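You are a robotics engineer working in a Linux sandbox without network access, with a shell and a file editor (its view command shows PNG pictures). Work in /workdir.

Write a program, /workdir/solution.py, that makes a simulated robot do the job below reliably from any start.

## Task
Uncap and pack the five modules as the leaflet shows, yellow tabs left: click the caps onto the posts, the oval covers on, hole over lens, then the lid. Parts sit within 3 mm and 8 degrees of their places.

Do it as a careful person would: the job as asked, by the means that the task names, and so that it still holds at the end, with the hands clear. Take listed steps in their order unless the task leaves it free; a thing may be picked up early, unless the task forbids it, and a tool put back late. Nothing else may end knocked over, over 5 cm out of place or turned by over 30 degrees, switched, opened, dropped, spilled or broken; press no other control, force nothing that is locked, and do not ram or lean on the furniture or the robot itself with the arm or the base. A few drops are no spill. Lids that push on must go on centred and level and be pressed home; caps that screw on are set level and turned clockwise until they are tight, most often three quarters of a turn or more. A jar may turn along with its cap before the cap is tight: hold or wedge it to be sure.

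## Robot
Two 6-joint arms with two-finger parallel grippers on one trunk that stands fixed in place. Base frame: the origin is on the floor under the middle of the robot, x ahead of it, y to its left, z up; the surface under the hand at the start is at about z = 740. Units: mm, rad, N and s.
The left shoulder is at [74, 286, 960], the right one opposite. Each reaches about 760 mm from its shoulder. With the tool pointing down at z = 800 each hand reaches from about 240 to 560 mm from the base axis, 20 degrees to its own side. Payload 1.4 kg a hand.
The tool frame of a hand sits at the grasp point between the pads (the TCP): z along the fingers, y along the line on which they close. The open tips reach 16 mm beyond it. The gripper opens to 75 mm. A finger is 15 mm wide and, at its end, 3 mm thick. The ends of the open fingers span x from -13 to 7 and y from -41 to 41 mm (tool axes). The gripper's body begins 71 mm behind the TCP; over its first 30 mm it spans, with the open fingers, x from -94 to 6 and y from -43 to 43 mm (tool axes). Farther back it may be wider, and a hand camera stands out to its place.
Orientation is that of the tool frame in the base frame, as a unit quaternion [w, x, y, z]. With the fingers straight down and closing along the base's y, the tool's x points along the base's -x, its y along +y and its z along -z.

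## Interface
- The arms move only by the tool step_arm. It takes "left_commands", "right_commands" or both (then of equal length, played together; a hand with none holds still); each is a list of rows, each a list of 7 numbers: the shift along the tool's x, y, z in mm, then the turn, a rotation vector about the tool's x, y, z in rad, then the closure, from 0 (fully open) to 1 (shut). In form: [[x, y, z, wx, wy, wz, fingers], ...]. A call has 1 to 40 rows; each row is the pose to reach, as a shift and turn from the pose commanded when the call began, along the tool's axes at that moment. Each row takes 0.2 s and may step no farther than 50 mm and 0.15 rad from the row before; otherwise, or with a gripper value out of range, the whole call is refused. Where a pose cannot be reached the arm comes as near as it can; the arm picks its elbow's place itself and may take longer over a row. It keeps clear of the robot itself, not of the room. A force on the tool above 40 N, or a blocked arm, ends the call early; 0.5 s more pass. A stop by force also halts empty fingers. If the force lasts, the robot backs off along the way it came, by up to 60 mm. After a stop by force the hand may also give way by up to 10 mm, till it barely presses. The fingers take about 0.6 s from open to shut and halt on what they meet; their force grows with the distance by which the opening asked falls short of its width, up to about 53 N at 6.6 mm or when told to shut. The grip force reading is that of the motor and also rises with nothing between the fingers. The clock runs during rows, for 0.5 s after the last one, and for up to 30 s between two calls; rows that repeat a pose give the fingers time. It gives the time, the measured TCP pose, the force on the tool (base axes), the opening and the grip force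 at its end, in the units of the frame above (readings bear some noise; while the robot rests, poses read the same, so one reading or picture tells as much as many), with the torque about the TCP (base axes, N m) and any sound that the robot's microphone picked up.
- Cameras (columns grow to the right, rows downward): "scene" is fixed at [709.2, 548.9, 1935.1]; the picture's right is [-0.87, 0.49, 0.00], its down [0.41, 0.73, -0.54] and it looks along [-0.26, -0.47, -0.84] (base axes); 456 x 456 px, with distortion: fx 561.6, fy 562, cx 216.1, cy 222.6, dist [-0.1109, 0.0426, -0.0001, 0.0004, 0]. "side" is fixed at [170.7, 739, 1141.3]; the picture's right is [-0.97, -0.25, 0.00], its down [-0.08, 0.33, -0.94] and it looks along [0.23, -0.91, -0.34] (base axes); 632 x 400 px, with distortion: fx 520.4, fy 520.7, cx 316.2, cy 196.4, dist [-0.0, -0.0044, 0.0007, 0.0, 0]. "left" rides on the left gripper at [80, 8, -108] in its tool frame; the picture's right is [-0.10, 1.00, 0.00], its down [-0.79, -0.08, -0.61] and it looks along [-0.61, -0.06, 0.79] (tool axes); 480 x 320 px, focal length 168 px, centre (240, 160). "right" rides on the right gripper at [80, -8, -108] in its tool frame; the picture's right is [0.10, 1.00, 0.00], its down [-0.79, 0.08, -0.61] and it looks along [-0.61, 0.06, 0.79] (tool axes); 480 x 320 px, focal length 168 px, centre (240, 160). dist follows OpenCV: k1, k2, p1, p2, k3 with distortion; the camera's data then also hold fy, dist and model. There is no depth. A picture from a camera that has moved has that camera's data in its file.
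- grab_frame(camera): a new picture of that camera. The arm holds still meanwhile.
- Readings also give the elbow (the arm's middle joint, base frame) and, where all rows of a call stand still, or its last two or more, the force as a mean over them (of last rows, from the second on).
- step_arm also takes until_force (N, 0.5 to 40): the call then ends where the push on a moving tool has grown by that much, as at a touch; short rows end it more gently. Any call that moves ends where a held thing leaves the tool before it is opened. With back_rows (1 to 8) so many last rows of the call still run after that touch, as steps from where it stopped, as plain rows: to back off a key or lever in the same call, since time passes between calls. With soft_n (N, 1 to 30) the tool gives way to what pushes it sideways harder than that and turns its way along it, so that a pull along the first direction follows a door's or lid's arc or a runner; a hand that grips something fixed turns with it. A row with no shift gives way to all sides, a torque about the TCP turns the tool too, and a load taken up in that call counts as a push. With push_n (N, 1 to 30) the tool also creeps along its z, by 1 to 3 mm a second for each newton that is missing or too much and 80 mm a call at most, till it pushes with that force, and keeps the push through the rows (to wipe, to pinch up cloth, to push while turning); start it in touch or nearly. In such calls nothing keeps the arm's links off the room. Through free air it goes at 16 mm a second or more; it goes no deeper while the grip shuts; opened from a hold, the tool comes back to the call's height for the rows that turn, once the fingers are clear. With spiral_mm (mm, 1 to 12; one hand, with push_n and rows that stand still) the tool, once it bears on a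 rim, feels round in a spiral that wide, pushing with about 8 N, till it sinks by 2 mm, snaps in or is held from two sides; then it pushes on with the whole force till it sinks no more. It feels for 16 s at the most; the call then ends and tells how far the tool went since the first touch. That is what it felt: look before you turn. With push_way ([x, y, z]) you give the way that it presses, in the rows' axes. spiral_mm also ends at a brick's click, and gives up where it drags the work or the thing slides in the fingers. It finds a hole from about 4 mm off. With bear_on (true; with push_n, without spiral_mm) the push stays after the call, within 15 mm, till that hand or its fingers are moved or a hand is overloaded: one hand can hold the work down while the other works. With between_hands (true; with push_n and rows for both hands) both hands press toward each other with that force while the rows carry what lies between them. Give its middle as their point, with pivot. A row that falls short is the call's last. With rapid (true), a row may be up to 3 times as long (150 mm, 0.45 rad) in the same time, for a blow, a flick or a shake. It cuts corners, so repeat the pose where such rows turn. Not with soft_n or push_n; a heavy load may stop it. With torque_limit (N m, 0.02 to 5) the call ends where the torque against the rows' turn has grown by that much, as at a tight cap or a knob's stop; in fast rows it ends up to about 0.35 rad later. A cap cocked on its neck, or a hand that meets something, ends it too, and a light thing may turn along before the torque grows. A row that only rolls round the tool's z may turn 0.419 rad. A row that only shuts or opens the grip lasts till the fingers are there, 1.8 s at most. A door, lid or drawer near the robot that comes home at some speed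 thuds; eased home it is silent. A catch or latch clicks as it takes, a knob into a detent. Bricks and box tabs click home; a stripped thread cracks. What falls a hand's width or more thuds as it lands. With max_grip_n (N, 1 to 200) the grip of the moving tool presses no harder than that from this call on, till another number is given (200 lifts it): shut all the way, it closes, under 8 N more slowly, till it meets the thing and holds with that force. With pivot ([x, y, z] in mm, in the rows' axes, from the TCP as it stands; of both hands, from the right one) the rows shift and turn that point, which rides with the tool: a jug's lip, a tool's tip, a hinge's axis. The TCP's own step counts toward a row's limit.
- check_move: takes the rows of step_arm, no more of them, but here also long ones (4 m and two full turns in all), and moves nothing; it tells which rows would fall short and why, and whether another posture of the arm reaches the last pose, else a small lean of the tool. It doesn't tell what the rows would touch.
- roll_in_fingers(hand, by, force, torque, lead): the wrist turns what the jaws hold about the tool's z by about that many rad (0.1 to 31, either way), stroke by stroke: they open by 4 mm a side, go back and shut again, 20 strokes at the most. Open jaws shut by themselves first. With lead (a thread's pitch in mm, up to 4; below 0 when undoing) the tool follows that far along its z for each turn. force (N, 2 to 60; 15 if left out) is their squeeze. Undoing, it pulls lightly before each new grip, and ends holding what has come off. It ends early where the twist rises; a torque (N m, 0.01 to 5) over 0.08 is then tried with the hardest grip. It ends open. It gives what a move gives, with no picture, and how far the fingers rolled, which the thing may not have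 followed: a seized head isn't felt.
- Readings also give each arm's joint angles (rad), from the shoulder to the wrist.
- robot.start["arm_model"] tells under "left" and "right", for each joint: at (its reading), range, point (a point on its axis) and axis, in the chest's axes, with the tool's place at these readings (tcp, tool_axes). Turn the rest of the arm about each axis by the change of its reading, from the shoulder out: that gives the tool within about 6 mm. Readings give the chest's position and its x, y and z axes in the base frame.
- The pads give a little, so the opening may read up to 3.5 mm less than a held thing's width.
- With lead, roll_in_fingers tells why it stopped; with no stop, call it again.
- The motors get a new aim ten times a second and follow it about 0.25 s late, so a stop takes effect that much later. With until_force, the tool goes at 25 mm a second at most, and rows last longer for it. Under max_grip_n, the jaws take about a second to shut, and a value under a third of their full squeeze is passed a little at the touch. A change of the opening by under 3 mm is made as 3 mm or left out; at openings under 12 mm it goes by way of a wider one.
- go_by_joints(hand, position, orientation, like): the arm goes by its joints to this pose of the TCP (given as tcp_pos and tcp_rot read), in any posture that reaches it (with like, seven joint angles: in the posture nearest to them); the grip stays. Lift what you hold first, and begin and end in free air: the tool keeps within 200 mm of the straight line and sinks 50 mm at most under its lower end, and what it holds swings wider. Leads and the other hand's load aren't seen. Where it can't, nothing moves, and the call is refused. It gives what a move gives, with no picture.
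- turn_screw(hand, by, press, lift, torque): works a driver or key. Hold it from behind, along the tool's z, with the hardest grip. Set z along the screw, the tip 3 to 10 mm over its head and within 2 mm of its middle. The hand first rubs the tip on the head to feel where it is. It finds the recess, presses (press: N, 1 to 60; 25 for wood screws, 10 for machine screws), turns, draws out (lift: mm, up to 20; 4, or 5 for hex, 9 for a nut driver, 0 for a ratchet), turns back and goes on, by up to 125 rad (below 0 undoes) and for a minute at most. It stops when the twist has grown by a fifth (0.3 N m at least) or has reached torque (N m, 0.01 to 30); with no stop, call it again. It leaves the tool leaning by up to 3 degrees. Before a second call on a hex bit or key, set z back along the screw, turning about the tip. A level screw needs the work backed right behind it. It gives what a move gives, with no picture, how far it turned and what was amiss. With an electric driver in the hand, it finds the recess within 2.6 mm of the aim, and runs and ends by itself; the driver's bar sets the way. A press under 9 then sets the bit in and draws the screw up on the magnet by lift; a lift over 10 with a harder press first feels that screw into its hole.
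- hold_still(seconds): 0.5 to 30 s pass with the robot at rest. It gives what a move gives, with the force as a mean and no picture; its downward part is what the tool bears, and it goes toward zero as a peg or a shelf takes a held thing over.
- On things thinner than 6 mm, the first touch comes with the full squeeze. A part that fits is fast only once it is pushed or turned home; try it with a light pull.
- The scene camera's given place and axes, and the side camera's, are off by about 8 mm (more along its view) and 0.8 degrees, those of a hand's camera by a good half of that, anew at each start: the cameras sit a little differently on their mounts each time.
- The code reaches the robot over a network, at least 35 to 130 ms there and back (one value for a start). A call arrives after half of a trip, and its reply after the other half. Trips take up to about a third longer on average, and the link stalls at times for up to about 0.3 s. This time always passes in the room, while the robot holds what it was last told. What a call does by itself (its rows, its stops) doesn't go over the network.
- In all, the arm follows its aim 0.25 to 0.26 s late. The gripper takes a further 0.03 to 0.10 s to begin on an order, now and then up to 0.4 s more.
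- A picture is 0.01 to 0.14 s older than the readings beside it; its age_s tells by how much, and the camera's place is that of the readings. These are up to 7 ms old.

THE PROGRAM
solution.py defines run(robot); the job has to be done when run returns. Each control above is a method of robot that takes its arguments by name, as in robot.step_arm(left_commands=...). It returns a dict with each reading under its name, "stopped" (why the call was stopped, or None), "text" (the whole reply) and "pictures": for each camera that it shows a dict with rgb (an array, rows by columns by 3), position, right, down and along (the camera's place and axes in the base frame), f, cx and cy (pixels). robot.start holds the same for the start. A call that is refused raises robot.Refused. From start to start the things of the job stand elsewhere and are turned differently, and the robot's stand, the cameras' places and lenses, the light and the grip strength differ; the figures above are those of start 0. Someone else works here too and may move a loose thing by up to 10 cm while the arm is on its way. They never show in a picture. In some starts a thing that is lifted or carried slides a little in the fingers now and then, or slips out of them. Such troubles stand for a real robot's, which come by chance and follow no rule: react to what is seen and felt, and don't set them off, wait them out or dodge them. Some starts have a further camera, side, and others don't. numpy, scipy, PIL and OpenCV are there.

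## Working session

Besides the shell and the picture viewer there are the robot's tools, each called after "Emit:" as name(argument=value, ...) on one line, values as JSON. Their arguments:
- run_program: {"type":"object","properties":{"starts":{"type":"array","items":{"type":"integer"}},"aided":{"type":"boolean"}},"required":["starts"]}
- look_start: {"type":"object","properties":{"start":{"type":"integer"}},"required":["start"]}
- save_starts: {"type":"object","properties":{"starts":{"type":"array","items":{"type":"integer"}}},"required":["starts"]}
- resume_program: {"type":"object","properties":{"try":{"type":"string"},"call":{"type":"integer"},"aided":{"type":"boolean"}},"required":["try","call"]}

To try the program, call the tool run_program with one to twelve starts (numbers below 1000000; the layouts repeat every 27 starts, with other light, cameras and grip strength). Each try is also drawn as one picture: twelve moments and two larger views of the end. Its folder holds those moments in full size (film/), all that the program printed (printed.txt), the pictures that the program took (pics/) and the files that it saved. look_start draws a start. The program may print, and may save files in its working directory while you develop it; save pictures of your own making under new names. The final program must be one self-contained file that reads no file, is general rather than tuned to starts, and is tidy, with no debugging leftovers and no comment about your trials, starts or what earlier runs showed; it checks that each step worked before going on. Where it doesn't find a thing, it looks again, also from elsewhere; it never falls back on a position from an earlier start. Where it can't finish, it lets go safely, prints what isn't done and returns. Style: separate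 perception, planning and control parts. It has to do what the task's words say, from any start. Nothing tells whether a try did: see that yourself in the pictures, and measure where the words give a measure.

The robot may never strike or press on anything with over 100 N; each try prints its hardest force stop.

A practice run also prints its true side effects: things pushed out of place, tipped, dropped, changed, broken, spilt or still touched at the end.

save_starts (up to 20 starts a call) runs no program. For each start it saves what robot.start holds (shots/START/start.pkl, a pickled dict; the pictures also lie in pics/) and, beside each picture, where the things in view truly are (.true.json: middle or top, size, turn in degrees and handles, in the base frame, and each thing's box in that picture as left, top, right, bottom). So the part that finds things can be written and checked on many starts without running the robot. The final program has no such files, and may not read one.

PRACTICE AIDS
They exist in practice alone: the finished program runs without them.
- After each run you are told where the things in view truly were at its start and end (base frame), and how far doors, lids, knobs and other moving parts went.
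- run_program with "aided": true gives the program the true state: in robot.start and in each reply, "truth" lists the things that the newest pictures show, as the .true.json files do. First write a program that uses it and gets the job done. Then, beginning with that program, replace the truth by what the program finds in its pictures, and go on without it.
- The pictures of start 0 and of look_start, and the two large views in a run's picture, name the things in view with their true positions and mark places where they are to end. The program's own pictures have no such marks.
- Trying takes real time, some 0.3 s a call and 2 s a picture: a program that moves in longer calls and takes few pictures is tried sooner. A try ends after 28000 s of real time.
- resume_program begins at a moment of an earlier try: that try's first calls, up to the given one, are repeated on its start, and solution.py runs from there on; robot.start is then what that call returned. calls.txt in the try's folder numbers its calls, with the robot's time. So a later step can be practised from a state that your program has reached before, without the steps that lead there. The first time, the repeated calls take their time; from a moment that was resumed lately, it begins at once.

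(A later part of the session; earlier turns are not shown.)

```bash
cd /workdir; cat src/h_job.py src/z_dev.py e20.py
```

```text
# ======================================================================================
# The job
# ======================================================================================

class Job(Hands):
    """The steps of the leaflet, one after the other, each tried again if it goes wrong."""

    STEPS = {BLISTER: "the blister in its nest", CAP: "caps on the posts", MODULE: "modules in the pockets",
             COVER: "covers on the modules", LID: "the lid on the blister"}
    SOURCES = {CAP: (CAP, CAPPED), COVER: (COVER, OVERTURNED_COVER)}
    ENTRY = {CAP: 7.0, BLISTER: 6.0, MODULE: 11.0, COVER: 7.75, LID: 6.5}      # how far each goes into or over its seat
    PUSH = {CAP: 26.0, BLISTER: 5.0, MODULE: 4.0, COVER: 26.0, LID: 26.0}
    SURVEY = {"left": [(300, 180), (300, 400), (470, 400), (470, 180)],
              "right": [(250, -50), (230, -250), (230, -420), (400, -450), (400, -250), (580, -400), (580, -150)]}
    PATIENCE = 10       # the mishaps that are put up with in one step of the leaflet

    def __init__(self, robot):
        super().__init__(robot)
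        self.uncapped, self.surveys, self.survey_due = 0, 0, True

    # ---- getting to know the bench

    def prepare(self):
        """Find the plate, and learn the errors of cameras and arms."""
        pictures, shots = dict(self.link.reading["pictures"]), []
        for attempt in range(4):
            for arm in self.arms:
                mount, share = find_mount(pictures[arm.side], arm.read_pose)
                arm.mount = mount if share > 0.6 or arm.mount is None else arm.mount
                dbg('  mount %.2f' % share)  # DEV
            self.scene.plate = guess_plate([Shot(picture) for picture in pictures.values()])
            if self.scene.plate is not None:
                self.calibration.start_over(self.scene.plate)
                shots = []
                for arm in (self.right, self.left):
                    self.stand_by(self.planner.other(arm))
                    shots.append(self.calibrate(arm))
                if min(map(len, shots)) >= 3:
                    self.calibration.fix_plate()
                    self.scene.find_leaflet(sum(shots, [])[::3])
                    return
            for arm in self.arms:
                self.travel(arm, arm.station(0.25 * attempt - 0.2, 270, 930))
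            pictures = {camera: self.link.picture(camera) for camera in pictures}
        self.scene.plate = None
        raise Trouble("the plate with the posts is not to be found")

    def survey(self):
        """Look over the whole bench, each time from other places, for what is missing."""
        scene, shots = self.scene, []
        aside = 50 * bool(self.surveys) * np.array([np.cos(2.4 * self.surveys), np.sin(2.4 * self.surveys)])
        for arm in self.arms:
            self.stand_by(self.planner.other(arm))
            arm.closure = 0.0
            for target in self.SURVEY[arm.side]:
                if self.view(arm, np.array([*(target + aside), TABLE_Z]), 270 - 30 * (self.surveys % 2)):
                    shots.append(self.look(arm))
        self.surveys, self.survey_due = self.surveys + 1, False
        if len(scene.trays) < len(TRAY_SIZES):
            scene.find_trays(shots)
        scene.confirm(shots)
        for kind in (BLISTER, LID):
            if not scene.count(kind):
                scene.find_long(shots, kind)
        scene.find_small(shots, {CAPPED: 5 - self.uncapped - scene.count(CAPPED), CAP: self.uncapped - scene.count(CAP),
                                 MODULE: self.uncapped - scene.count(MODULE), COVER: 5 - scene.count(COVER, OVERTURNED_COVER)})
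        for thing in scene.things: show(self, 'survey', thing) if thing.seat is None else 0  # DEV

    # ---- seats

    def free_seats(self, kind):
        seats = [seat for seat in range(1 if kind.long else 5) if not self.scene.seated(kind, seat)]
        return [seat for seat in seats if kind is not COVER or self.scene.seated(MODULE, seat)]

    def best_seat(self, thing):
        """The free seat that is easiest to fill with this thing."""
        takings, seats = self.planner.takings(thing), self.free_seats(thing.kind)
        costs = [min(self.planner.direct(thing, self.scene.seat_pose(thing.kind, seat), takings).cost, 9) for seat in seats]
        return seats[int(np.argmin(costs))]

    def bring(self, thing):
        """Take the thing and carry it to a seat, or to a free spot from where that is easier."""
        seat = self.best_seat(thing)
        if thing.kind is COVER:
            self.check_seats(self.right, [self.scene.seated(MODULE, seat)])
        self.deliver(self.take(thing, lambda thing: self.planner.carry(thing, self.scene.seat_pose(thing.kind, seat))), seat)

    def deliver(self, arm, seat):
        thing = arm.load
        plan = self.planner.carry(thing, self.scene.seat_pose(thing.kind, seat))
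        dbg('  deliver', thing.kind.name, seat, 'cost %.1f' % plan.cost, plan.final)  # DEV
        if plan.final and thing.kind is LID:
            self.close_pack(arm, plan.goal)
        elif plan.final:
            self.seat(arm, seat, plan.goal)
        else:
            self.set_down(arm, self.planner.parking(arm) if plan.goal is None else plan.goal)

    def seat(self, arm, seat, goal):
        """Put the load into its seat, press it home and see that it is there."""
        thing, kind, clicks = arm.load, arm.load.kind, self.link.clicks
        spot = self.planner.touch_spot(arm, goal) if kind is COVER else None
        if spot is not None:
            self.find_foot(arm, spot)
        self.line_up(arm, goal, self.ENTRY[kind] + 2.5)
        if kind is COVER:
            self.work_in(arm, goal, self.ENTRY[kind])
        self.move(arm, self.holding(arm, goal, -1), 12)
        dbg('    lowered', pose_step(inverse(goal) @ thing.pose)[:3], arm.force)  # DEV
        if self.link.clicks == clicks:
            self.push(arm, -self.PUSH[kind] * UP, thing.place, (0.3, 0.55, 0.8, 1.0) if self.PUSH[kind] > 5 else (0.5, 1.0))
        self.relax(arm)
        self.let_go(arm)
        thing.pose, thing.seat = self.scene.seat_pose(kind, seat), seat
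        self.move(arm, raised(arm.tool, 25), 60, 0)
        thing.home = self.link.clicks > clicks
        checkpoint(self, arm=arm.side)  # DEV
        self.check_seats(arm, [thing])

    def close_pack(self, arm, goal):
        """Let the lid slip over the blister by its own weight, and press it home only if it lies level."""
        lid = arm.load
        self.gauge_lid(arm)
        self.hover(arm, goal, self.ENTRY[LID] + 2.0)
        self.let_go(arm)
        lid.pose, lid.seat = goal, 0
        self.look(arm)
        self.move(arm, raised(arm.tool, 30), 60, 0)
        self.check_seats(arm, [lid])
        checkpoint(self)  # DEV
        lid.home = self.press_home(lid, self.PUSH[LID])
        self.check_seats(arm, [lid])

    def check_seats(self, arm, things):
        """See that the things are in their seats; one that has clicked home is, even if it shows poorly."""
        if self.planner.other(arm).load is None:
            self.stand_by(self.planner.other(arm))
        for thing in self.inspect(arm, things):
            if not thing.home:
                raise Lost(thing, "is not in its seat")

    # ---- the steps

    def uncap(self, capped):
        """Pull the cap off between the hands, click it onto a post, and put the bare module by."""
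        scene = self.scene
        holder = self.take(capped, self.planner.lift)
        taker = self.planner.other(holder)
        module = self.join(holder, MODULE, CONTACTS, 40)
        self.met = {arm.side: (arm.q, arm.slack) for arm in self.arms}
        self.pull_apart(holder, taker)
        cap = Thing(CAP, capped.pose)
        holder.load, holder.load_pose = cap, holder.load_pose @ pose(CAP_ON_MODULE * UP)
        scene.forget(capped)
        scene.things += [cap, module]
        self.uncapped += 1
        self.move(taker, shifted(taker.tool, [-20, 170 * taker.chain.mirror, 0]), 150, 0)
        self.check_load(holder, fresh=True)
        self.deliver(holder, self.best_seat(cap))
        self.put_by(self.hand_back(taker))

    def put_by(self, arm):
        """Set a bare module down where it is handy for the pocket that will be its own."""
        seat = self.free_seats(MODULE)[len(self.scene.loose(MODULE)) - 1]
        plan = self.planner.relay(arm.load, self.scene.seat_pose(MODULE, seat), self.planner.takings(arm.load))
        self.set_down(arm, self.planner.parking(arm) if plan.goal is None else plan.goal)

    def turn_over(self, overturned):
        """Pass a cover that lies upside down to the other hand, which sets it down the right way up."""
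        giver = self.take(overturned, self.planner.lift)
        overturned.kind, giver.load_pose = COVER, giver.load_pose @ COVER_FLIP
        try:
            cover = self.join(giver, COVER, COVER_RING, 30)
        finally:
            overturned.kind, giver.load_pose = OVERTURNED_COVER, giver.load_pose @ COVER_FLIP
        self.scene.forget(overturned)
        self.scene.things.append(cover)
        self.let_go(giver, 8)
        self.draw_back(giver, -cover.pose[:3, 2])
        self.stand_by(giver)
        taker = self.planner.other(giver)
        self.set_down(taker, self.planner.parking(taker))

    def advance(self, kind):
        """Do one piece of work toward filling the seats of this kind."""
        things = self.scene.loose(*self.SOURCES.get(kind, (kind,)))
        if self.survey_due:
            return self.survey()
        if not things:
            self.survey_due = True
            raise Trouble(f"no {kind.name} is in sight")
        thing = min(things, key=lambda thing: (thing.failures, thing.kind is not kind, self.planner.lift(thing).cost))
        inside = [other for other in self.scene.loose(*SMALL_KINDS) if kind is BLISTER and other.lies_in(thing)]
        try:
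            if inside:
                arm = self.take(inside[0], self.planner.lift)
                self.set_down(arm, self.planner.parking(arm))
            else:
                {CAPPED: self.uncap, OVERTURNED_COVER: self.turn_over}.get(thing.kind, self.bring)(thing)
        except Trouble:
            thing.failures += 1
            raise

    def recover(self, trouble):
        """Get both hands free again, with what they hold set down."""
        for _ in range(5):
            dbg('TROUBLE', trouble); checkpoint(self)  # DEV
            if isinstance(trouble, Lost):
                self.scene.forget(trouble.thing)
                self.survey_due = True
            try:
                for arm in self.arms:
                    self.feel_load(arm)
                for arm in sorted(self.arms, key=lambda arm: arm.from_below):
                    if arm.from_below:
                        self.put_by(self.hand_back(arm))
                    elif arm.load:
                        self.set_down(arm, self.planner.parking(arm))
                return
            except Trouble as another:
                trouble = another
        raise trouble

    def fill(self, kind):
        """Carry out one step of the leaflet, as far as it can be done."""
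        mishaps = 0
        for _ in range(40):
            if not self.free_seats(kind) or mishaps > self.PATIENCE:
                break
            try:
                self.advance(kind)
                checkpoint(self)  # DEV
            except Trouble as trouble:
                mishaps += 1
                self.recover(trouble)

    def undone(self):
        counts = {kind: sum(thing.kind is kind and thing.seat is not None for thing in self.scene.things) for kind in self.STEPS}
        return [text if kind.long else f"{5 - counts[kind]} {text}" for kind, text in self.STEPS.items()
                if counts[kind] < (1 if kind.long else 5)]

    def work(self):
        for kind in self.STEPS:
            if kind is LID and len(self.undone()) > 1:
                break
            self.fill(kind)
            if kind is BLISTER and self.free_seats(kind):
                break


import pickle, time
np.set_printoptions(precision=2, suppress=True, linewidth=170)
LOG = []
_out = open('dev.txt', 'w')
def dbg(*a): print(*a, file=_out, flush=True)
_call = Link.call
def _logged(self, name, **k):
    r = _call(self, name, **k); _logged.n += 1
    LOG.append(dict(n=_logged.n, name=name, args=k, reply=r, arms={a.side: dict(tool=a.tool, mount=a.mount, q=a.q.copy(), aim=a.aim_q.copy(), width=a.width) for a in self.arms}, plate=self.arms[0].calibration.plate() if self.arms else None))
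    extra = [l for l in r['text'].split('\n') if not l.startswith(('left_', 'right_', 'chest', 'time_s', 'taken', 'left joints', 'right joints', 'truth'))]
    if extra or r['stopped']: dbg('   #', _logged.n, name, r['stopped'], extra)
    return r
_logged.n = 0
Link.call = _logged
def save_log(): pickle.dump(LOG, open('log.pkl', 'wb'))
_TRUE = {'blister': 'blister strip', 'cap': 'round transport', 'capped module': 'sample', 'module': 'sample', 'cover': 'oval', 'overturned cover': 'oval', 'lid': 'blister lid'}
def show(hands, label, thing, arm=None):
    T = [t for t in LOG[-1]['reply'].get('truth', []) if t['name'].startswith(_TRUE.get(thing.kind.name, '?'))]
    if arm: hands.carry_along()
    text = ''
    if T:
        mid = apply(thing.pose, [0, 0, {'blister': 6, 'lid': 9.75, 'cap': 5.4, 'cover': 5.15, 'overturned cover': 5.15}.get(thing.kind.name, 10)])
        t = min(T, key=lambda t: np.linalg.norm(mid - t['centre']))
        text = 'err %s yaw %.1f' % ((mid - t['centre']).round(1), wrap(yaw_of(thing.pose) - t.get('yaw', 0) * DEG, thing.kind.period or 1e-9) / DEG)
    dbg('   ', _logged.n, label, thing.kind.name, thing.place.round(1), 'yaw %.0f' % (yaw_of(thing.pose) / DEG), text, 'front %.2f' % thing.front if thing.kind in FRONT_EVIDENCE else '')
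def _kind(name): return next(v for v in globals().values() if isinstance(v, Kind) and v.name == name)
Kind.__reduce__ = lambda self: (_kind, (self.name,))
def checkpoint(job, **v):
    link = job.link; robot, link.robot = link.robot, None
    pickle.dump((job, v), open('ck%d.pkl' % _logged.n, 'wb')); link.robot = robot; dbg('checkpoint', _logged.n, 'cpu %.0f' % time.process_time())
def restore(robot, run, n):
    import glob
    job, v = pickle.load(open(glob.glob(f'/workdir/runs/{run}*/ck{n}.pkl')[0], 'rb'))
    job.link.robot = robot; _logged.n = n
    return job
import sys as _sys, types as _types
_m = _types.ModuleType('sol'); _sys.modules['sol'] = _m
for _k, _v in list(globals().items()):
    if isinstance(_v, type) and _v.__module__ == __name__: _v.__module__ = 'sol'; setattr(_m, _k, _v)
_kind.__module__ = 'sol'; _m._kind = _kind
FITS = []
_fit = fit_shape
def fit_shape(shot, shape, start, spread, expected=None, *a, **k):
    f = _fit(shot, shape, start, spread, expected, *a, **k)
    if _sys._getframe(1).f_code.co_name not in ('identify', 'find_mount'):
        FITS.append(dict(n=_logged.n, camera=shot.camera, hidden=np.packbits(shot.hidden), shape=shape, start=start, spread=spread, expected=expected, pose=f.pose, share=f.share, matched=f.matched, by=_sys._getframe(1).f_code.co_name))
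    return f
def save_log():
    pickle.dump(LOG, open('log.pkl', 'wb')); pickle.dump(FITS, open('fits.pkl', 'wb'))
def load_ck(robot, run, n):
    job, v = pickle.load(open(f'/workdir/runs/{run}/ck{n}.pkl', 'rb'))
    job.link.robot = robot; _logged.n = n
    return job, v
def pair(near):
    T = LOG[-1]['reply'].get('truth', [])
    c, m = (min((t for t in T if t['name'].startswith(name)), key=lambda t: np.linalg.norm(t['centre'] - near), default=None) for name in ('oval', 'sample'))
    return '?' if not c or not m else 'true %s yaw %d %d tilt %s %s mod %s' % (np.subtract(c['centre'], m['centre']).astype(int), c['yaw'], m['yaw'], c['tilt'], m['tilt'], np.array(m['centre'], int))
import traceback
def run(robot):
    job = Job(robot)
    try:
        job.prepare(); checkpoint(job)
        job.work()
        for arm in job.arms: job.stand_by(arm)
        print('undone', job.undone(), 'calls', _logged.n, 'cpu %.0f' % time.process_time())
    except Exception:
        dbg(traceback.format_exc()); print('EXC', traceback.format_exc()[-300:])
    finally:
        save_log()
```

```bash
cd /workdir; cat src/e_plan.py
```

```text
# ======================================================================================
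# Planning: grasps, places and ways
# ======================================================================================

SAFE_Z = TABLE_Z + 50.0         # only the leaflet and the robot reach higher than this
ROBOT_BODY = [Block(pose([0, 0, 780]), 163, 700, 75)] + [Block(pose([60, y, 850]), 70, 70, 210, 70) for y in (-300, 300)]
TABLE = Block(pose([0, 0, TABLE_Z - 200]), 2000, 2000, 200)
FINGER_SECTIONS = [(16, -7, 2.0), (10, -12, 3.4), (2, -18, 4.6), (-8, -26, 6.2), (-18, -35, 9), (-30, -45, 14),
                   (-45, -58, 20), (-66, -94, 23)]       # z, x of the slanted edge, thickness
FINGER_POINTS = np.array([(x, side * y, z, side) for z, edge, thickness in FINGER_SECTIONS for side in (-1, 1)
                          for x in np.linspace(edge, 6.6, 3) for y in (0, thickness)])
BODY_POINTS = np.vstack([grid([-94, -44, 6], [-55, 0, 55], [-75, -110]), grid([-85, -5], [-40, 40], [-160, -210]),
                         [(x, y, z) for x, z in ((71, -115), (89, -101), (85, -132), (102, -119)) for y in (-22, 22)]])
HAND_POINTS = np.vstack([FINGER_POINTS, np.column_stack([BODY_POINTS, np.zeros(len(BODY_POINTS))])])
TIP_CORNER = np.array([7.0, 0.0, 16.0])
FLIP = pose(axes=rotation([np.pi, 0, 0]))


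class Trouble(Exception):
    """A step did not go as planned."""


class Lost(Trouble):
    """A thing is no longer where it was thought to be."""

    def __init__(self, thing, how):
        super().__init__(f"the {thing.kind.name} {how}")
        self.thing = thing


def hand_points(tools, width):
    local = HAND_POINTS[:, :3] + np.multiply.outer(np.asarray(width, float) / 2, HAND_POINTS[:, 3])[..., None] * [0, 1, 0]
    return local @ np.swapaxes(tools[..., :3, :3], -1, -2) + tools[..., None, :3, 3]


def hand_blocks(arm):
    """The hand, and the wrist behind it, as obstacles for the other arm."""
    return [Block(arm.tool @ pose([-12, 0, -20]), 19, arm.width / 2 + 8, 36),
            Block(arm.tool @ pose([-44, 0, -250]), 52, 55, 230), Block(arm.tool @ pose([55, 0, -136]), 50, 22, 36)]


def top_grasp(yaw, lean, low, along=0.0):
    """The tool's pose in the frame of a thing that it takes from above, tips down to the height low."""
    axes = tool_axes(yaw, lean)
    behind = 7.0 * (1 - lean / (45 * DEG))
    return pose(np.array([along - behind * np.cos(yaw), -behind * np.sin(yaw), low]) - axes @ TIP_CORNER, axes)


def under_grasp(yaw, lean, height):
    """The tool's pose in the frame of a thing that it takes from below, the middle of its tips at this height."""
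    return pose([0, 0, height]) @ FLIP @ pose(axes=tool_axes(yaw, lean)) @ pose([0, 0, -14])


class Grasps:
    """Ways to hold a thing: the tool's poses in its frame before and after closing, the openings and costs."""

    def __init__(self, kind, grips, gaps, costs, holds=None):
        self.kind, self.grips, self.gaps, self.costs = kind, grips, gaps, costs
        on_ends = np.abs(kind.askew(grips)) > 60 * DEG
        self.holds = np.where(on_ends[..., None, None], grips, kind.squared(grips)) if holds is None else holds
        self.openings, self.widths = kind.width(grips) + 2 * gaps, kind.width(self.holds)

    def __getitem__(self, index):
        return Grasps(self.kind, self.grips[index], self.gaps[index], self.costs[index], self.holds[index])

    def fit_to_seat(self, mount):
        """Whether the thing is held square and deep enough, and a lid so that the camera sees both its ends."""
        kind, holds = self.kind, self.holds
        fit = (np.abs(kind.askew(holds)) < 6 * DEG) & (apply(holds, [TIP_CORNER])[:, 0, 2] < kind.height - 4.5)
        if kind is LID:
            ends = apply(inverse(holds @ mount), grid([-92, 92], [0], [kind.height]))
            fit &= (ends[..., 1] > -0.85 * ends[..., 2]).all(1) & (np.abs(holds[:, 0, 3]) < 45)
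        return fit

    @classmethod
    @functools.cache
    def of(cls, kind, tight=False):
        """Grasps from above. The tight ones open less, take a cover by its upper edge, or tilt away to the side."""
        leans = np.arange(-22.5 * DEG if kind.long else 0, kind.steepest, 7.5 * DEG)
        yaws, offsets = ([0, np.pi], span(75, 15)) if kind.long else (np.arange(24) * 15 * DEG, [0])
        gaps = [6.0, 3.5] if not tight else [5.0] if kind is LID else [3.0, 1.5]
        raises = [0, 3.5] if tight and kind is COVER else [0]
        sways = np.array([-11, -6, 6, 11]) * DEG if tight and kind is LID else [0]
        yaw, lean, along, gap, up, sway = grid(yaws, leans, offsets, gaps, raises, sways).T
        grips = np.array([top_grasp(*values) for values in zip(yaw, lean, 0 * up, along)])
        grips = pose(np.outer(kind.low + up + 15 * np.abs(sway), UP), rotation(np.outer(sway, [1, 0, 0]))) @ grips
        askew = np.abs(kind.askew(grips)) / (45 * DEG)
        costs = (1.5 * (lean / (45 * DEG)) ** 2 + 0.3 * (lean < 0) + (along / 50) ** 2 + np.minimum(2.5 * askew ** 2, 2.0)
                 + 0.2 * (6 - gap) + 0.3 * up + 200 * sway ** 2)
        return cls(kind, grips, gap, costs)[(askew < 1.01) | (askew > 1.99)]

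    @classmethod
    def held(cls, arm):
        grips = inverse(arm.load_pose)[None]
        return cls(arm.load.kind, grips, np.array([3.5]), np.zeros(1), grips)

    @classmethod
    def on_top(cls, kind):
        """Poses in which the shut finger tips stand on the middle of the thing's top."""
        yaw, lean = grid(np.arange(24) * 15 * DEG, np.array([0, -10, 10, 20, 30]) * DEG).T
        axes = np.array([tool_axes(*values) for values in zip(yaw, lean)])
        tips = np.column_stack([7 * np.sign(lean), 0 * lean, 16 + 0 * lean])
        grips = pose(kind.height * UP - (axes @ tips[..., None])[..., 0], axes)
        return cls(kind, grips, -kind.width(grips) / 2, 3 * np.abs(lean))

    @classmethod
    def facing(cls, kind, held):
        """Grasps from the far side of a thing that is held with this grip, the fingers crossed."""
        closing = np.arctan2(held[1, 1], held[0, 1])
        if held[2, 2] < 0:
            grips = [under_grasp(turn - closing, lean, 5.0) for turn, lean in grid([0, np.pi], [-30 * DEG, -20 * DEG])]
        else:
            grips = [top_grasp(turn + closing, lean, kind.low + 2) for turn, lean in grid([0, np.pi], [0, 15 * DEG])]
        return cls(kind, np.array(grips), np.full(4, 10.0), np.zeros(4))


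class Carry:
    """A plan to carry a thing: the arm, its grasp, and the pose in which the thing is set down."""

    def __init__(self, cost=np.inf, arm=None, grasp=None, goal=None, final=False):
        self.cost, self.arm, self.grasp, self.goal, self.final = cost, arm, grasp, goal, final


def equal_poses(kind, frame):
    """The poses in which a thing is as good as in this one."""
    return frame @ pose(axes=rotation(np.arange(0, TURN - 0.01, kind.period or 15 * DEG)[:, None] * UP))


class Planner:
    def __init__(self, scene, arms):
        self.scene, self.arms = scene, arms

    def other(self, arm):
        return self.arms[arm is self.arms[0]]

    # ---- costs

    @staticmethod
    def strain(arm, tools):
        """Zero for a pose that is easy to reach, infinite for one that is not within reach."""
        q, short = arm.rough_joints(tools)
        margin = arm.chain.margin(q)
        return np.where((short > 0) | (margin < 0.08), np.inf, 4 * np.maximum(0.4 - margin, 0))

    @staticmethod
    def gaps(tools, width, blocks):
        """For each block and each pose, the distance between the hand and that block."""
        points = hand_points(tools, width)
        gaps = np.full((len(blocks), len(tools)), 99.0)
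        for k, block in enumerate(blocks):
            near = block.distance(tools[:, :3, 3]) < 250
            gaps[k, near] = block.distance(points[near]).min(-1)
        return gaps

    def crowding(self, tools, width, thing, floor):
        """The cost of the hand's nearness to anything but the thing and the floor that it stands on."""
        higher = [block for block in self.scene.floors() if TABLE_Z + 2 * block.half[2] > floor + 3]
        gaps = self.gaps(tools, width, self.scene.blocks([thing]) + higher)
        body = apply(tools, BODY_POINTS)
        headroom = np.min([block.distance(body).min(-1) for block in self.scene.blocks([thing]) + [TABLE]], axis=0)
        cost = (np.maximum(1 - gaps / 5, 0) ** 2).sum(0) * 2.5 + np.maximum(1 - headroom / 20, 0) ** 2 * 3
        return np.where((gaps.min(0) < -2) | (headroom < 4), np.inf, cost)

    def cramped(self, arm, tools, width=40.0):
        """The cost of the hand's nearness to the robot's body, which the robot judges by its own readings."""
        true, read = (self.gaps(frames, width, ROBOT_BODY).min(0) for frames in (tools, arm.chain.forward(arm.rough_joints(tools)[0])))
        return np.where((true < 10) | (read < 14), np.inf, np.maximum(28 - read, 0) / 3)

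    def take_costs(self, arm, thing, grasps):
        tools = thing.level @ grasps.grips
        costs = grasps.costs + np.maximum(self.strain(arm, tools), self.strain(arm, raised(tools, 45)))
        fair = np.isfinite(costs)
        costs[fair] += self.crowding(tools[fair], grasps.openings[fair], thing, thing.place[2])
        fair = np.isfinite(costs)
        costs[fair] += np.max([self.cramped(arm, raised(tools[fair], height), grasps.openings[fair]) for height in (0, 25)], axis=0)
        return costs

    def put_costs(self, arm, thing, grasps, goals):
        """For each grasp, the cost of setting the thing down in the best of the goals, and that goal."""
        tools = goals @ grasps.holds[:, None]
        costs = np.maximum(self.strain(arm, tools), self.strain(arm, raised(tools, 45)))
        beyond = costs > np.sort(costs, axis=1)[:, [min(len(goals) - 1, 7)]]
        fair = np.isfinite(costs) & ~beyond
        widths = np.broadcast_to(grasps.widths[:, None] + 7, costs.shape)
        costs[fair] += self.crowding(tools[fair], widths[fair], thing, goals[0, 2, 3])
        costs[fair] += self.cramped(arm, tools[fair])
        costs[beyond | ~grasps.fit_to_seat(arm.mount)[:, None]] = np.inf
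        return costs.min(1), goals[costs.argmin(1)]

    # ---- carrying

    def free_spots(self, thing):
        """Poses on the table or in a tray with room all round."""
        half_x, half_y, _ = thing.kind.size
        yaws = np.arange(0, thing.kind.period or 0.01, 15 * DEG) if thing.kind.long else [0]
        spots = step_pose(grid(np.arange(275, 540, 20.0), span(400, 20), [TABLE_Z + 9], [0], [0], yaws))
        outline = apply(spots, stack(rounded_box(half_x, half_y, 0, 8.0), [(0, 0)])[0])
        room = np.min([block.distance(outline * [1, 1, 0] + [0, 0, z]).min(-1) for z in (TABLE_Z + 3, TABLE_Z + 10)
                       for block in self.scene.blocks([thing]) + self.scene.floors()[-1:]], axis=0)
        spots = spots[(room > 16) & (outline[..., 0].min(-1) > 235)]
        spots[:, 2, 3] = [self.scene.floor_at(place) for place in spots[:, :3, 3]]
        return spots, 0.5 * np.maximum(1 - room[(room > 16) & (outline[..., 0].min(-1) > 235)] / 32, 0)

    def takings(self, thing):
        """The arms that can take the thing, or the one that has it, with their grasps and costs."""
        for arm in self.arms:
            if arm.load is thing:
                return [(arm, Grasps.held(arm), np.zeros(1))]
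        options = []
        for grasps in (Grasps.of(thing.kind), Grasps.of(thing.kind, tight=True)):
            for arm in (arm for arm in self.arms if arm.load is None):
                costs = self.take_costs(arm, thing, grasps)
                if np.isfinite(costs).any():
                    options.append((arm, grasps[np.isfinite(costs)], costs[np.isfinite(costs)]))
            if any(costs.min() < 3 for _, _, costs in options):
                break
        return options

    def lift(self, thing):
        """The easiest way to pick the thing up."""
        return min((Carry(costs.min(), arm, grasps[costs.argmin()]) for arm, grasps, costs in self.takings(thing)),
                   key=lambda plan: plan.cost, default=Carry())

    def direct(self, thing, seat, takings):
        best = Carry()
        for arm, grasps, costs in takings:
            more, goals = self.put_costs(arm, thing, grasps, equal_poses(thing.kind, seat))
            k = (costs + more).argmin()
            if costs[k] + more[k] < best.cost:
                best = Carry(costs[k] + more[k], arm, grasps[k], goals[k], True)
        return best

    def relay(self, thing, seat, takings):
        """Set the thing down on a free spot, from where it is easy to bring to its seat."""
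        spots, narrow = self.free_spots(thing)
        chosen = np.argsort(narrow + np.linalg.norm(spots[:, :3, 3] - seat[:3, 3], axis=1) / 400)[:60]
        turns = np.array([0, np.pi]) if thing.kind.long else np.arange(0, TURN, 20 * DEG)
        frames = (spots[chosen, None] @ pose(axes=rotation(turns[:, None] * UP))).reshape(-1, 4, 4)
        grasps, onward = Grasps.of(thing.kind), np.full(len(frames), 12.0)
        grasps = grasps[grasps.gaps > 5]
        for arm in self.arms:
            costs = grasps.costs + self.put_costs(arm, thing, grasps, equal_poses(thing.kind, seat))[0]
            good = np.argsort(costs)[:24]
            onward = np.minimum(onward, (costs[good] + self.strain(arm, frames[:, None] @ grasps.grips[good])).min(1))
        onward += np.repeat(narrow[chosen] + np.arange(len(chosen)) / 200, len(turns))
        best = Carry()
        for arm, grasps, costs in takings:
            good = np.argsort(costs)[:24]
            total = onward[:, None] + costs[good] + self.strain(arm, frames[:, None] @ grasps.holds[good])
            spot, k = np.unravel_index(np.argsort(total, axis=None)[:200], total.shape)
            tools = frames[spot] @ grasps.holds[good[k]]
            total = total[spot, k] + self.crowding(tools, grasps.widths[good[k]] + 7, thing, TABLE_Z) + self.cramped(arm, tools)
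            n = total.argmin()
            if total[n] < best.cost:
                best = Carry(total[n], arm, grasps[good[k[n]]], frames[spot[n]])
        return best

    def carry(self, thing, seat):
        """The next leg of the thing's way to its seat."""
        takings = self.takings(thing)
        plan = self.direct(thing, seat, takings)
        if plan.cost > 4.0:
            detour = self.relay(thing, seat, takings)
            plan = detour if detour.cost + 2.5 < plan.cost else plan
        return plan

    def parking(self, arm):
        """The nearest free spot on which the arm can set its load down."""
        thing, grasps = arm.load, Grasps.held(arm)
        spots, narrow = self.free_spots(thing)
        turns = np.array([0, np.pi]) if thing.kind.long else np.arange(0, TURN, 20 * DEG)
        frames = (spots[:, None] @ pose(axes=rotation(turns[:, None] * UP))).reshape(-1, 4, 4)
        tools = frames @ grasps.holds[0]
        costs = np.repeat(narrow, len(turns)) + self.strain(arm, tools) + np.linalg.norm((tools - arm.tool)[:, :3] @ [50, 0, 0, 1], axis=1) / 200
        good = np.argsort(costs)[:100]
        costs = costs[good] + self.crowding(tools[good], grasps.widths[0] + 7, thing, TABLE_Z) + self.cramped(arm, tools[good])
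        if not np.isfinite(costs).any():
            raise Trouble(f"there is no room to set the {thing.kind.name} down")
        return frames[good[costs.argmin()]]

    def touch_spot(self, arm, goal):
        """A bare place on or before the plate, where the load can be stood for a moment, or None."""
        places = apply(self.scene.plate, grid([-37.0, -135.0], span(100, 11.25), [0]))
        frames = pose([[*place[:2], self.scene.floor_at(place)] for place in places], goal[:3, :3])
        tools, blocks = frames @ inverse(arm.load_pose), self.scene.blocks([arm.load])
        outline = apply(frames, stack(rounded_box(*arm.load.kind.size, 4.0), [(0, 2)])[0])
        room = np.min([block.distance(outline).min(-1) for block in blocks + self.scene.floors()[:-1]], axis=0)
        costs = self.strain(arm, tools) + self.crowding(tools, arm.width, arm.load, TABLE_Z + PLATE_TOP)
        costs += np.maximum(1 - room / 8, 0) + np.linalg.norm((frames - goal)[:, :3, 3], axis=1) / 100
        costs += np.where(room < 2.5, np.inf, self.cramped(arm, tools))
        return frames[costs.argmin()] if costs.min() < 6 else None

    def over_tray(self, arm):
        """A tool pose that holds the lid before the red of a tray, or None."""
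        if not self.scene.trays:
            return None
        steps = step_pose(grid(span(40, 20), span(40, 20), [38], [0], [0], np.arange(0, TURN, 15 * DEG)))
        costs, tools = [], []
        for frame, half in self.scene.trays:
            tools.append(frame @ steps @ inverse(arm.load_pose))
            eye, ends = (tools[-1] @ arm.mount)[:, None, :3, 3], apply(frame @ steps, grid([-92, 92], [-25, 25], [19]))
            behind = eye + (ends - eye) * (eye[..., 2:] - TABLE_Z - TRAY_FLOOR) / (eye - ends)[..., 2:]
            outside = np.maximum(Block(frame, *half, 40).distance(behind + 8 * UP) + 15, 0)
            costs.append((outside * (100 / np.linalg.norm(ends - eye, axis=2)) ** 3).sum(1) / 10)
        costs, tools = np.concatenate(costs), np.concatenate(tools)
        costs += self.strain(arm, tools) + self.cramped(arm, tools) + np.linalg.norm(tools[:, :3, 0] - arm.tool[:3, 0], axis=1) / 4
        costs[self.gaps(tools, arm.width, self.scene.blocks([arm.load])).min(0) < 10] = np.inf
        return tools[costs.argmin()] if np.isfinite(costs.min()) else None

    def press(self, thing):
        """The best way to set the finger tips on the thing's top."""
        grasps = Grasps.on_top(thing.kind)
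        options = [(arm, self.take_costs(arm, thing, grasps)) for arm in self.arms if arm.load is None]
        return min((Carry(costs.min(), arm, grasps[costs.argmin()]) for arm, costs in options if np.isfinite(costs).any()),
                   key=lambda plan: plan.cost, default=Carry())

    def meeting(self, holder, takes):
        """Where in the air the other hand can best take the holder's load: its pose and which grip."""
        taker, upright = self.other(holder), inverse(holder.load_pose)[2, 2] < 0
        toward = holder.chain.mirror * (1 if upright else -1)
        x, bearing, tilt, spin = grid([340, 380], span(40 * DEG, 10 * DEG), np.arange(55, 100, 7.5) * DEG,
                                      np.arange(0, TURN, 10 * DEG)).T
        axes = rotation(np.outer(bearing, UP)) @ rotation(np.outer(-toward * tilt, [1, 0, 0])) @ rotation(np.outer(spin, UP))
        frames = pose(np.column_stack([x, 0 * x, 870 + 0 * x]), axes)
        held = self.strain(holder, frames @ inverse(holder.load_pose))
        frames, held = frames[np.isfinite(held)], held[np.isfinite(held)]
        back = pose([0, 0, -60 if upright else 60])
        total = held[:, None] + takes.costs + np.maximum(self.strain(taker, frames[:, None] @ takes.grips),
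                                                         self.strain(taker, frames[:, None] @ back @ takes.grips))
        place, k = np.unravel_index(np.argsort(total, axis=None)[:200], total.shape)
        total, blocks = total[place, k], self.scene.blocks([holder.load]) + [TABLE] + ROBOT_BODY
        for tools in (frames[place] @ inverse(holder.load_pose), frames[place] @ takes.grips[k], frames[place] @ back @ takes.grips[k]):
            total += 4 * np.maximum(1 - self.gaps(tools, 45.0, blocks).min(0) / 30, 0) ** 2
        if not len(total) or total.min() > 8:
            raise Trouble("the hands find no place to meet")
        return frames[place[total.argmin()]], takes[k[total.argmin()]]

    def square_grip(self, arm, kind, place, grip):
        """The grip, turned about the thing's axis so that the pads meet its flat sides well enough."""
        turns = span(180 * DEG, 5 * DEG)
        grips = pose(axes=rotation(turns[:, None] * UP)) @ grip
        tools = np.array([place @ grips, place @ pose(60 * UP) @ grips])
        costs = self.strain(arm, tools).max(0) + 0.5 * np.abs(turns) + (kind.askew(grips) / (25 * DEG)) ** 2
        blocks = self.scene.blocks(self.scene.things) + self.scene.floors() + [TABLE] + ROBOT_BODY
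        return grips[(costs + 4 * np.maximum(1 - self.gaps(tools[0], 40.0, blocks).min(0) / 30, 0) ** 2).argmin()]

    # ---- looking

    def view(self, arm, target, distance, turn=0.0, lean=0.0, off=16 * DEG):
        """A tool pose from which the camera sees the target, as near to the wishes as may be, or None."""
        turns, leans = grid(span(90 * DEG, 15 * DEG), np.arange(-20, 51, 5) * DEG).T
        bearing = np.arctan2(*(target - arm.chain.base)[1::-1])
        tilt = rotation(np.outer(leans, [np.sin(bearing), -np.cos(bearing), 0]))
        axes = tilt @ rotation(np.outer(bearing + turns, UP)) @ FINGERS_DOWN
        tools = pose(target - distance * axes @ [-np.sin(off), 0, np.cos(off)] - axes @ arm.mount[:3, 3], axes)
        costs = self.strain(arm, tools) + self.cramped(arm, tools) + np.abs(turns - turn) + 2 * np.abs(leans - lean)
        blocks = self.scene.blocks([arm.load]) + ROBOT_BODY + hand_blocks(self.other(arm))
        costs[(self.gaps(tools, arm.width, blocks).min(0) < 20) | (hand_points(tools, arm.width)[..., 2].min(-1) < SAFE_Z - 10)] = np.inf
        return tools[costs.argmin()] if np.isfinite(costs.min()) else None

    def square_on(self, arm, target):
        """The turn of a view that looks straight across the plate."""
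        return yaw_of(self.scene.plate) - np.arctan2(*(target - arm.chain.base)[1::-1])

    def side_view(self, arm, tool):
        """A pose above and beside a grasp, for a first close look at the thing."""
        tools = raised(tool, 60) @ pose(np.outer([35, -35, 0], [0, 1, 0]))
        gaps = self.gaps(tools, 60.0, self.scene.blocks(self.scene.things) + ROBOT_BODY).min(0)
        costs = np.minimum(self.strain(arm, tools) + self.cramped(arm, tools), 50) + np.maximum(15 - gaps, 0)
        return tools[(costs + [0, 0, 2]).argmin()]

    # ---- ways

    def lowest(self, arm, tools):
        points = hand_points(tools, arm.width)[..., 2].min(-1)
        return points if arm.load is None else np.minimum(points, apply(tools @ arm.load_pose, arm.load.kind.shape.corners)[..., 2].min(-1) - 8)

    def aloft(self, arm, tools):
        return shifted(tools, np.maximum(SAFE_Z - self.lowest(arm, tools), 0)[..., None] * UP)

    def route(self, arm, goal):
        """Postures that take the hand up, across and down to the goal, clear of everything."""
        here, there = self.aloft(arm, arm.tool), self.aloft(arm, goal)
        first, last = arm.joints_for(here)[0], arm.joints_for(there)[0]
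        blocks = self.scene.blocks(self.scene.things) + ROBOT_BODY + hand_blocks(self.other(arm))
        enough = min(15.0, self.gaps(np.array([here, there]), arm.width, blocks).min() - 1)
        detours = [[]] + [[arm.joints_for(arm.station(bearing, radius, height))[0] * [1, 1, 1, 1, 1, 0] + share * np.eye(6)[5]
                           for bearing, share in stops]
                          for radius, height in ((330, 860), (280, 950))
                          for stops in ([((first[0] + last[0]) / 2, (first[5] + last[5]) / 2)], [(first[0], first[5])],
                                        [(last[0], last[5])], [(first[0], first[5]), (last[0], last[5])])]
        best, widest = None, -np.inf
        for stops in detours:
            knots = [first, *stops, last]
            path = np.vstack([np.linspace(a, b, int(np.abs(b - a).max() / 0.09) + 2)[1:] for a, b in zip(knots[:-1], knots[1:])])
            tools = arm.tool_at(path, 0.0)
            sagging = self.lowest(arm, tools) < SAFE_Z - 1
            tools = self.aloft(arm, tools)
            path[sagging] = arm.joints_for(tools[sagging])[0] if sagging.any() else path[sagging]
            gap = min(self.gaps(tools, arm.width, blocks).min(), self.gaps(arm.chain.forward(path), arm.width, ROBOT_BODY).min())
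            if gap > widest:
                best, widest = path, gap
            if gap >= enough:
                break
        if widest < min(enough, 0):
            raise Trouble(f"the {arm.side} hand finds no free way")
        ends = [arm.joints_for(between(a, b, np.linspace(0, 1, int(abs(b[2, 3] - a[2, 3]) / 20) + 2)[1:]))[0]
                for a, b in ((arm.tool, here), (there, goal))]
        return np.vstack([ends[0], best, ends[1]])
```

```bash
cd /workdir; cat src/d_scene.py
```

```text
# ======================================================================================
# Perception: what is where
# ======================================================================================

LOOSE = np.array([5.0, 5.0, 2.0, 0.008, 0.008, 0.2])       # the doubt about a thing that lies somewhere
SEATED = np.array([1.5, 1.5, 1.5, 0.02, 0.02, 0.1])        # and about one that was just put in its place
SMALL_KINDS = (CAPPED, MODULE, CAP, COVER, OVERTURNED_COVER)
BENCH = ((150.0, -600.0), (780.0, 580.0))


class Thing:
    """A part of the job, with its pose and the covariance of that pose."""

    def __init__(self, kind, frame, kinds=None, score=1.0):
        self.kind, self.pose, self.seat = kind, frame, None
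        self.kinds, self.score = kinds or (kind,), score    # what it may yet turn out to be, and how well it showed
        self.front = 0.0                                    # the evidence that it faces as the pose has it
        self.home = False                                   # whether it has clicked into its seat
        self.failures = 0
        self.doubt(LOOSE)

    def doubt(self, spread):
        self.covariance = np.diag(np.square(spread)) if np.ndim(spread) == 1 else spread
        self.seen_from = None

    @property
    def place(self):
        return self.pose[:3, 3]

    @property
    def level(self):
        return flat_pose(*self.place, yaw_of(self.pose))

    @property
    def hull(self):
        return apply(self.pose, self.kind.shape.corners)

    @property
    def block(self):
        block = Block(self.pose, *self.kind.size[:2], self.kind.height, self.kind.size[2])
        if self.kind is BLISTER:
            return Hollowed(block, [Block(self.pose @ frame, POCKET_HALF, POCKET_HALF, 40, 8.2) for frame in POCKETS])
        return block

    def lies_in(self, blister):
        return blister is not self and (np.abs(apply(inverse(blister.pose), self.place)[:2]) < blister.kind.size[:2]).all()

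    def refine(self, shot, reach=0.0, turns=(0.0,), shape=None, enough=0.6):
        """Take in one more shot; false if the thing does not show where it should."""
        shape = shape or (self.kind.shape if self.seat is None else self.kind.seated)
        start = self.pose
        if reach:
            start = search_near([shot], shape, start, reach, turns, limit=0.1 if self.kind is LID else 0.4)[1]
        expected = self.pose @ flat_pose(0, 0, 0, yaw_of(inverse(self.pose) @ start))
        spin = np.kron(np.eye(2), expected[:3, :3].T @ self.pose[:3, :3])
        drift = 0.3 + 0.008 * np.linalg.norm(shot.eye - self.seen_from) if self.seen_from is not None else 0.0
        covariance = spin @ self.covariance @ spin.T + np.diag(np.square([drift, drift, drift, 1e-3, 1e-3, 4e-3]))
        fit = fit_shape(shot, shape, start, covariance, expected, (3, 2, 1.5), 2.5 if self.kind is LID else 5.0)
        if fit.share < enough or fit.matched < 8:
            return False
        if not self.kind.period:
            fit.pose = fit.pose @ flat_pose(0, 0, 0, -yaw_of(inverse(expected) @ fit.pose))
        self.pose, self.seen_from = fit.pose, shot.eye
        self.covariance = np.linalg.inv(np.linalg.inv(covariance) + fit.information)
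        return True

    def find_front(self, shot):
        """Turn the pose of a module or a cover round if the thing proves to face the other way."""
        if self.kind in FRONT_EVIDENCE:
            self.front += FRONT_EVIDENCE[self.kind](shot, self.pose)
        if self.front < 0:
            self.pose, self.front = self.pose @ HALF_TURN, -self.front
            spin = np.diag([-1, -1, 1, -1, -1, 1])
            self.covariance = spin @ self.covariance @ spin


class Scene:
    """The fixtures and the things on the bench."""

    def __init__(self):
        self.plate, self.leaflet, self.things, self.trays = None, None, [], []

    def count(self, *kinds):
        return sum(thing.kind in kinds for thing in self.things)

    def forget(self, *things):
        self.things = [thing for thing in self.things if thing not in things]

    def loose(self, *kinds):
        return [thing for thing in self.things if thing.kind in kinds and thing.seat is None]

    def seated(self, kind, seat=0):
        return next((thing for thing in self.things if thing.kind is kind and thing.seat == seat), None)

    def seat_pose(self, kind, seat):
        if kind is BLISTER:
            return self.plate @ NEST
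        if kind is CAP:
            return raised(self.plate @ POSTS[seat], CAP_ON_POST)
        if kind is COVER:
            return raised(pose(self.seated(MODULE, seat).place, self.seat_pose(MODULE, seat)[:3, :3]), COVER_ON_MODULE)
        blister = self.seated(BLISTER).level
        return raised(blister, LID_ON_BLISTER) if kind is LID else blister @ POCKETS[seat]

    # ---- obstacles

    def floors(self):
        """The level surfaces above the table on which a thing may stand."""
        return ([Block(frame, *half, TRAY_FLOOR) for frame, half in self.trays]
                + [Block(self.plate @ pose([-41.25, 0, 0]), 68, 119, PLATE_TOP)])

    def floor_at(self, place):
        point = np.r_[place[:2], TABLE_Z + 1]
        for blister in self.things:
            if blister.kind is BLISTER and Thing(CAP, pose(point)).lies_in(blister):
                return blister.place[2] + POCKET_FLOOR
        return TABLE_Z + max([2 * block.half[2] for block in self.floors() if block.distance(point) < 0], default=0)

    def blocks(self, without=()):
        """What stands above the floors."""
        if self.plate is None:
            return []
        blocks = [thing.block for thing in self.things if thing not in without]
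        blocks += [Block(self.plate @ frame, 12.6, 12.6, POST_HEIGHT, 12.6) for frame in POSTS]
        for side in (-1, 1):
            blocks.append(Block(self.plate @ pose([-75, side * 80.5, PLATE_TOP]), 22.5, 9.5, 5))
            blocks.append(Block(self.plate @ pose([-41.25, side * 131, 0]), 13, 13, 7))
            for frame, (half_x, half_y) in self.trays:
                wall = TRAY_RIM / 2
                blocks.append(Block(frame @ pose([side * (half_x - wall), 0, 0]), wall, half_y, TRAY_HEIGHT))
                blocks.append(Block(frame @ pose([0, side * (half_y - wall), 0]), half_x, wall, TRAY_HEIGHT))
        leaflet, half = (self.leaflet, LEAFLET_HALF) if self.leaflet is not None else (self.plate @ pose([70, 0, 0]), 330)
        blocks.append(Block(leaflet @ LEAFLET_FACE @ pose([0, 0, -12]), LEAFLET_SLANT / 2 + 6, half + 6, 18))
        blocks.append(Block(leaflet @ pose([90, 0, 0]), 88, half + 3, 4))
        return blocks

    # ---- what a camera should see

    def landmark(self):
        """The plate with what is fixed on it, as one shape, and the bodies that may hide it."""
        parts = [PLATE_RIM] + [Placed(POST, frame) for k, frame in enumerate(POSTS) if not self.seated(CAP, k)]
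        parts += [Placed(Shape(Solid([CAP_BODY[0] + CAP_ON_POST * UP, CAP_BODY[1] + CAP_ON_POST * UP,
                                      stack(circle(12.62, 1.6), [(0, 0)])[0]], 30, BLUE),
                               Placed(CAP_DISC, pose(CAP_ON_POST * UP))), frame)
                  for k, frame in enumerate(POSTS) if self.seated(CAP, k)]
        blister = self.seated(BLISTER)
        if blister:
            rims = [rim for k, rim in enumerate(POCKET_RIMS) if not self.seated(MODULE, k)]
            parts.append(Placed(Shape(FLANGE, *rims), inverse(self.plate) @ blister.pose))
        else:
            parts.append(BRACKETS)
        hulls = [self.cover_of(thing) for thing in self.things
                 if thing.seat is None or thing.kind not in (CAP, BLISTER)]
        return Shape(*parts), hulls

    def cover_of(self, thing):
        half_x, half_y, _ = thing.kind.size
        if thing.kind.long:
            return apply(thing.pose, box_corners((-half_x, -half_y, 0), (half_x, half_y, thing.kind.height)))
        return thing.hull

    def clutter(self, thing):
        """The small bodies that could hide this thing or be mistaken for its outline."""
        hulls = [other.hull for other in self.things if not other.kind.long and other is not thing]
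        hulls += [apply(self.plate @ frame, POST.corners) for frame in POSTS]
        return [hull for hull in hulls if thing.kind.long or np.hypot(*(hull.mean(0) - thing.place)[:2]) > 10]

    def fixtures(self):
        hulls = [apply(self.plate, PLATE_RIM.corners)] + [apply(self.plate @ frame, POST.corners) for frame in POSTS]
        return hulls + ([apply(self.leaflet, LEAFLET.corners)] if self.leaflet is not None else [])

    # ---- finding things

    def find_leaflet(self, shots):
        steps = grid(np.arange(50, 260, 6.0), span(180, 12), [0], [0], [0], span(24 * DEG, 2 * DEG))
        frames = self.plate @ step_pose(steps)
        scores = sum(contrast(shot, LEAFLET, frames, blur=3.0, limit=0.2) for shot in shots) / len(shots)
        if scores.max() > 0.03:
            self.leaflet = search_near(shots, LEAFLET, frames[scores.argmax()], 12, span(2 * DEG, DEG), 2.0, limit=0.2)[1]

    def find_trays(self, shots):
        self.trays, ground = [], Map(*BENCH, TABLE_Z + TRAY_HEIGHT)
        for half in TRAY_SIZES:
            known = [apply(frame, box_corners((-x, -y, 0), (x, y, TRAY_HEIGHT))) for frame, (x, y) in self.trays]
            score, frame = ground.match([shot.masked(self.fixtures() + known, 4) for shot in shots], half, RED, 0.05)
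            if score > 0.25:
                rim = Rim(rounded_box(*half, 0, 8.0), 0, TRAY_HEIGHT, RED, BRIGHT)
                self.trays.append((search_near(shots, rim, frame, 5, span(1.5 * DEG, 0.5 * DEG))[1], half))

    def confirm(self, shots):
        """Forget the loose things that do not show where they were."""
        for thing in self.loose(BLISTER, LID, *SMALL_KINDS):
            thing.doubt(LOOSE)
            views = [shot.masked(self.clutter(thing), 1) for shot in self.nearest(shots, thing.pose)]
            if not any(thing.refine(shot, 5, enough=0.7) for shot in views):
                self.forget(thing)

    @staticmethod
    def nearest(shots, frame):
        """The three closest shots with a free view of this place."""
        return sorted((shot for shot in shots if shot.share_seen(CAPPED.shape, frame) > 0.9),
                      key=lambda shot: np.linalg.norm(shot.eye - frame[:3, 3]))[:3]

    def find_long(self, shots, kind):
        """Look for the blister or the lid."""
        hulls = self.fixtures() + [self.cover_of(thing) for thing in self.things]
        hulls += [apply(frame, box_corners((-x, -y, 0), (x, y, TRAY_HEIGHT))) for frame, (x, y) in self.trays]
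        shots = [shot.masked(hulls, 1) for shot in shots]
        ground = Map((90, BENCH[0][1]), (640, 250), TABLE_Z + kind.height)
        score, frame = ground.match(shots, kind.size[:2], GREY, 0.15 if kind is BLISTER else 0.008)
        dbg('   long', kind.name, '%.2f' % score)  # DEV
        if score > 0.15:
            self.things.append(Thing(kind, frame))

    def find_small(self, shots, wanted):
        """Look for modules, caps and covers; wanted tells how many of each kind are missing."""
        kinds, ground = tuple(kind for kind in wanted if wanted[kind] > 0), Map(*BENCH, TABLE_Z + 14)
        hulls = [apply(self.leaflet, LEAFLET.corners)] if self.leaflet is not None else []
        shots = [shot.masked(hulls) for shot in shots]
        taken = [thing.place for thing in self.things if not thing.kind.long] + [(self.plate @ post)[:3, 3] for post in POSTS]
        tried, found = [], []
        for spot in (spot for shot in shots[::-1] if kinds for spot in ground.dark_spots(shot)):
            if all(np.hypot(*(spot - other)[:2]) > gap for others, gap in ((taken, 17), (tried, 5)) for other in others):
                tried.append(spot)
                frame = flat_pose(*spot[:2], self.floor_at(spot))
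                thing = self.identify(self.nearest(shots, frame), frame, kinds)
                if thing and all(np.hypot(*(thing.place - other)[:2]) > 15 for other in taken):
                    found.append(thing)
                    taken.append(thing.place)
        for kind in kinds:
            alike = [thing for thing in found if kind is (COVER if thing.kind is OVERTURNED_COVER else thing.kind)]
            dbg('   found', kind.name, np.array([t.score for t in alike]), 'of', len(tried))  # DEV
            self.things += sorted(alike, key=lambda thing: -thing.score)[:wanted[kind]]

    def identify(self, shots, frame, kinds, reach=9.0):
        """The small thing of one of these kinds that shows best near the frame, or None."""
        best = None
        for kind in kinds if shots else ():
            shape = COVER_BODY if kind is COVER else kind.shape
            turns = np.arange(0, np.pi if kind.period else 1e-3, 20 * DEG)
            starts = [search_near([shot], shape, frame, reach, turns, 1.5, blur=0.8)[1] for shot in shots]
            scores, fits = zip(*[match(shot, shape, flat_pose(*start[:2, 3], self.floor_at(start[:3, 3]), yaw_of(start)))
                                 for shot, start in zip(shots, starts)])
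            fit = fits[int(np.argmax(scores))]
            if np.mean(scores) > (best.score if best else 0.12) and fit.share > 0.72:
                rings = [contrast(shot, COVER_RING, np.array([each.pose, each.pose @ HALF_TURN]), blur=0.6, limit=1.0).max()
                         for shot, each in zip(shots, fits)]
                best = Thing(OVERTURNED_COVER if kind is COVER and max(rings) < 0.28 else kind, fit.pose, kinds, np.mean(scores))
                best.find_front(shots[int(np.argmax(scores))])
        return best
```

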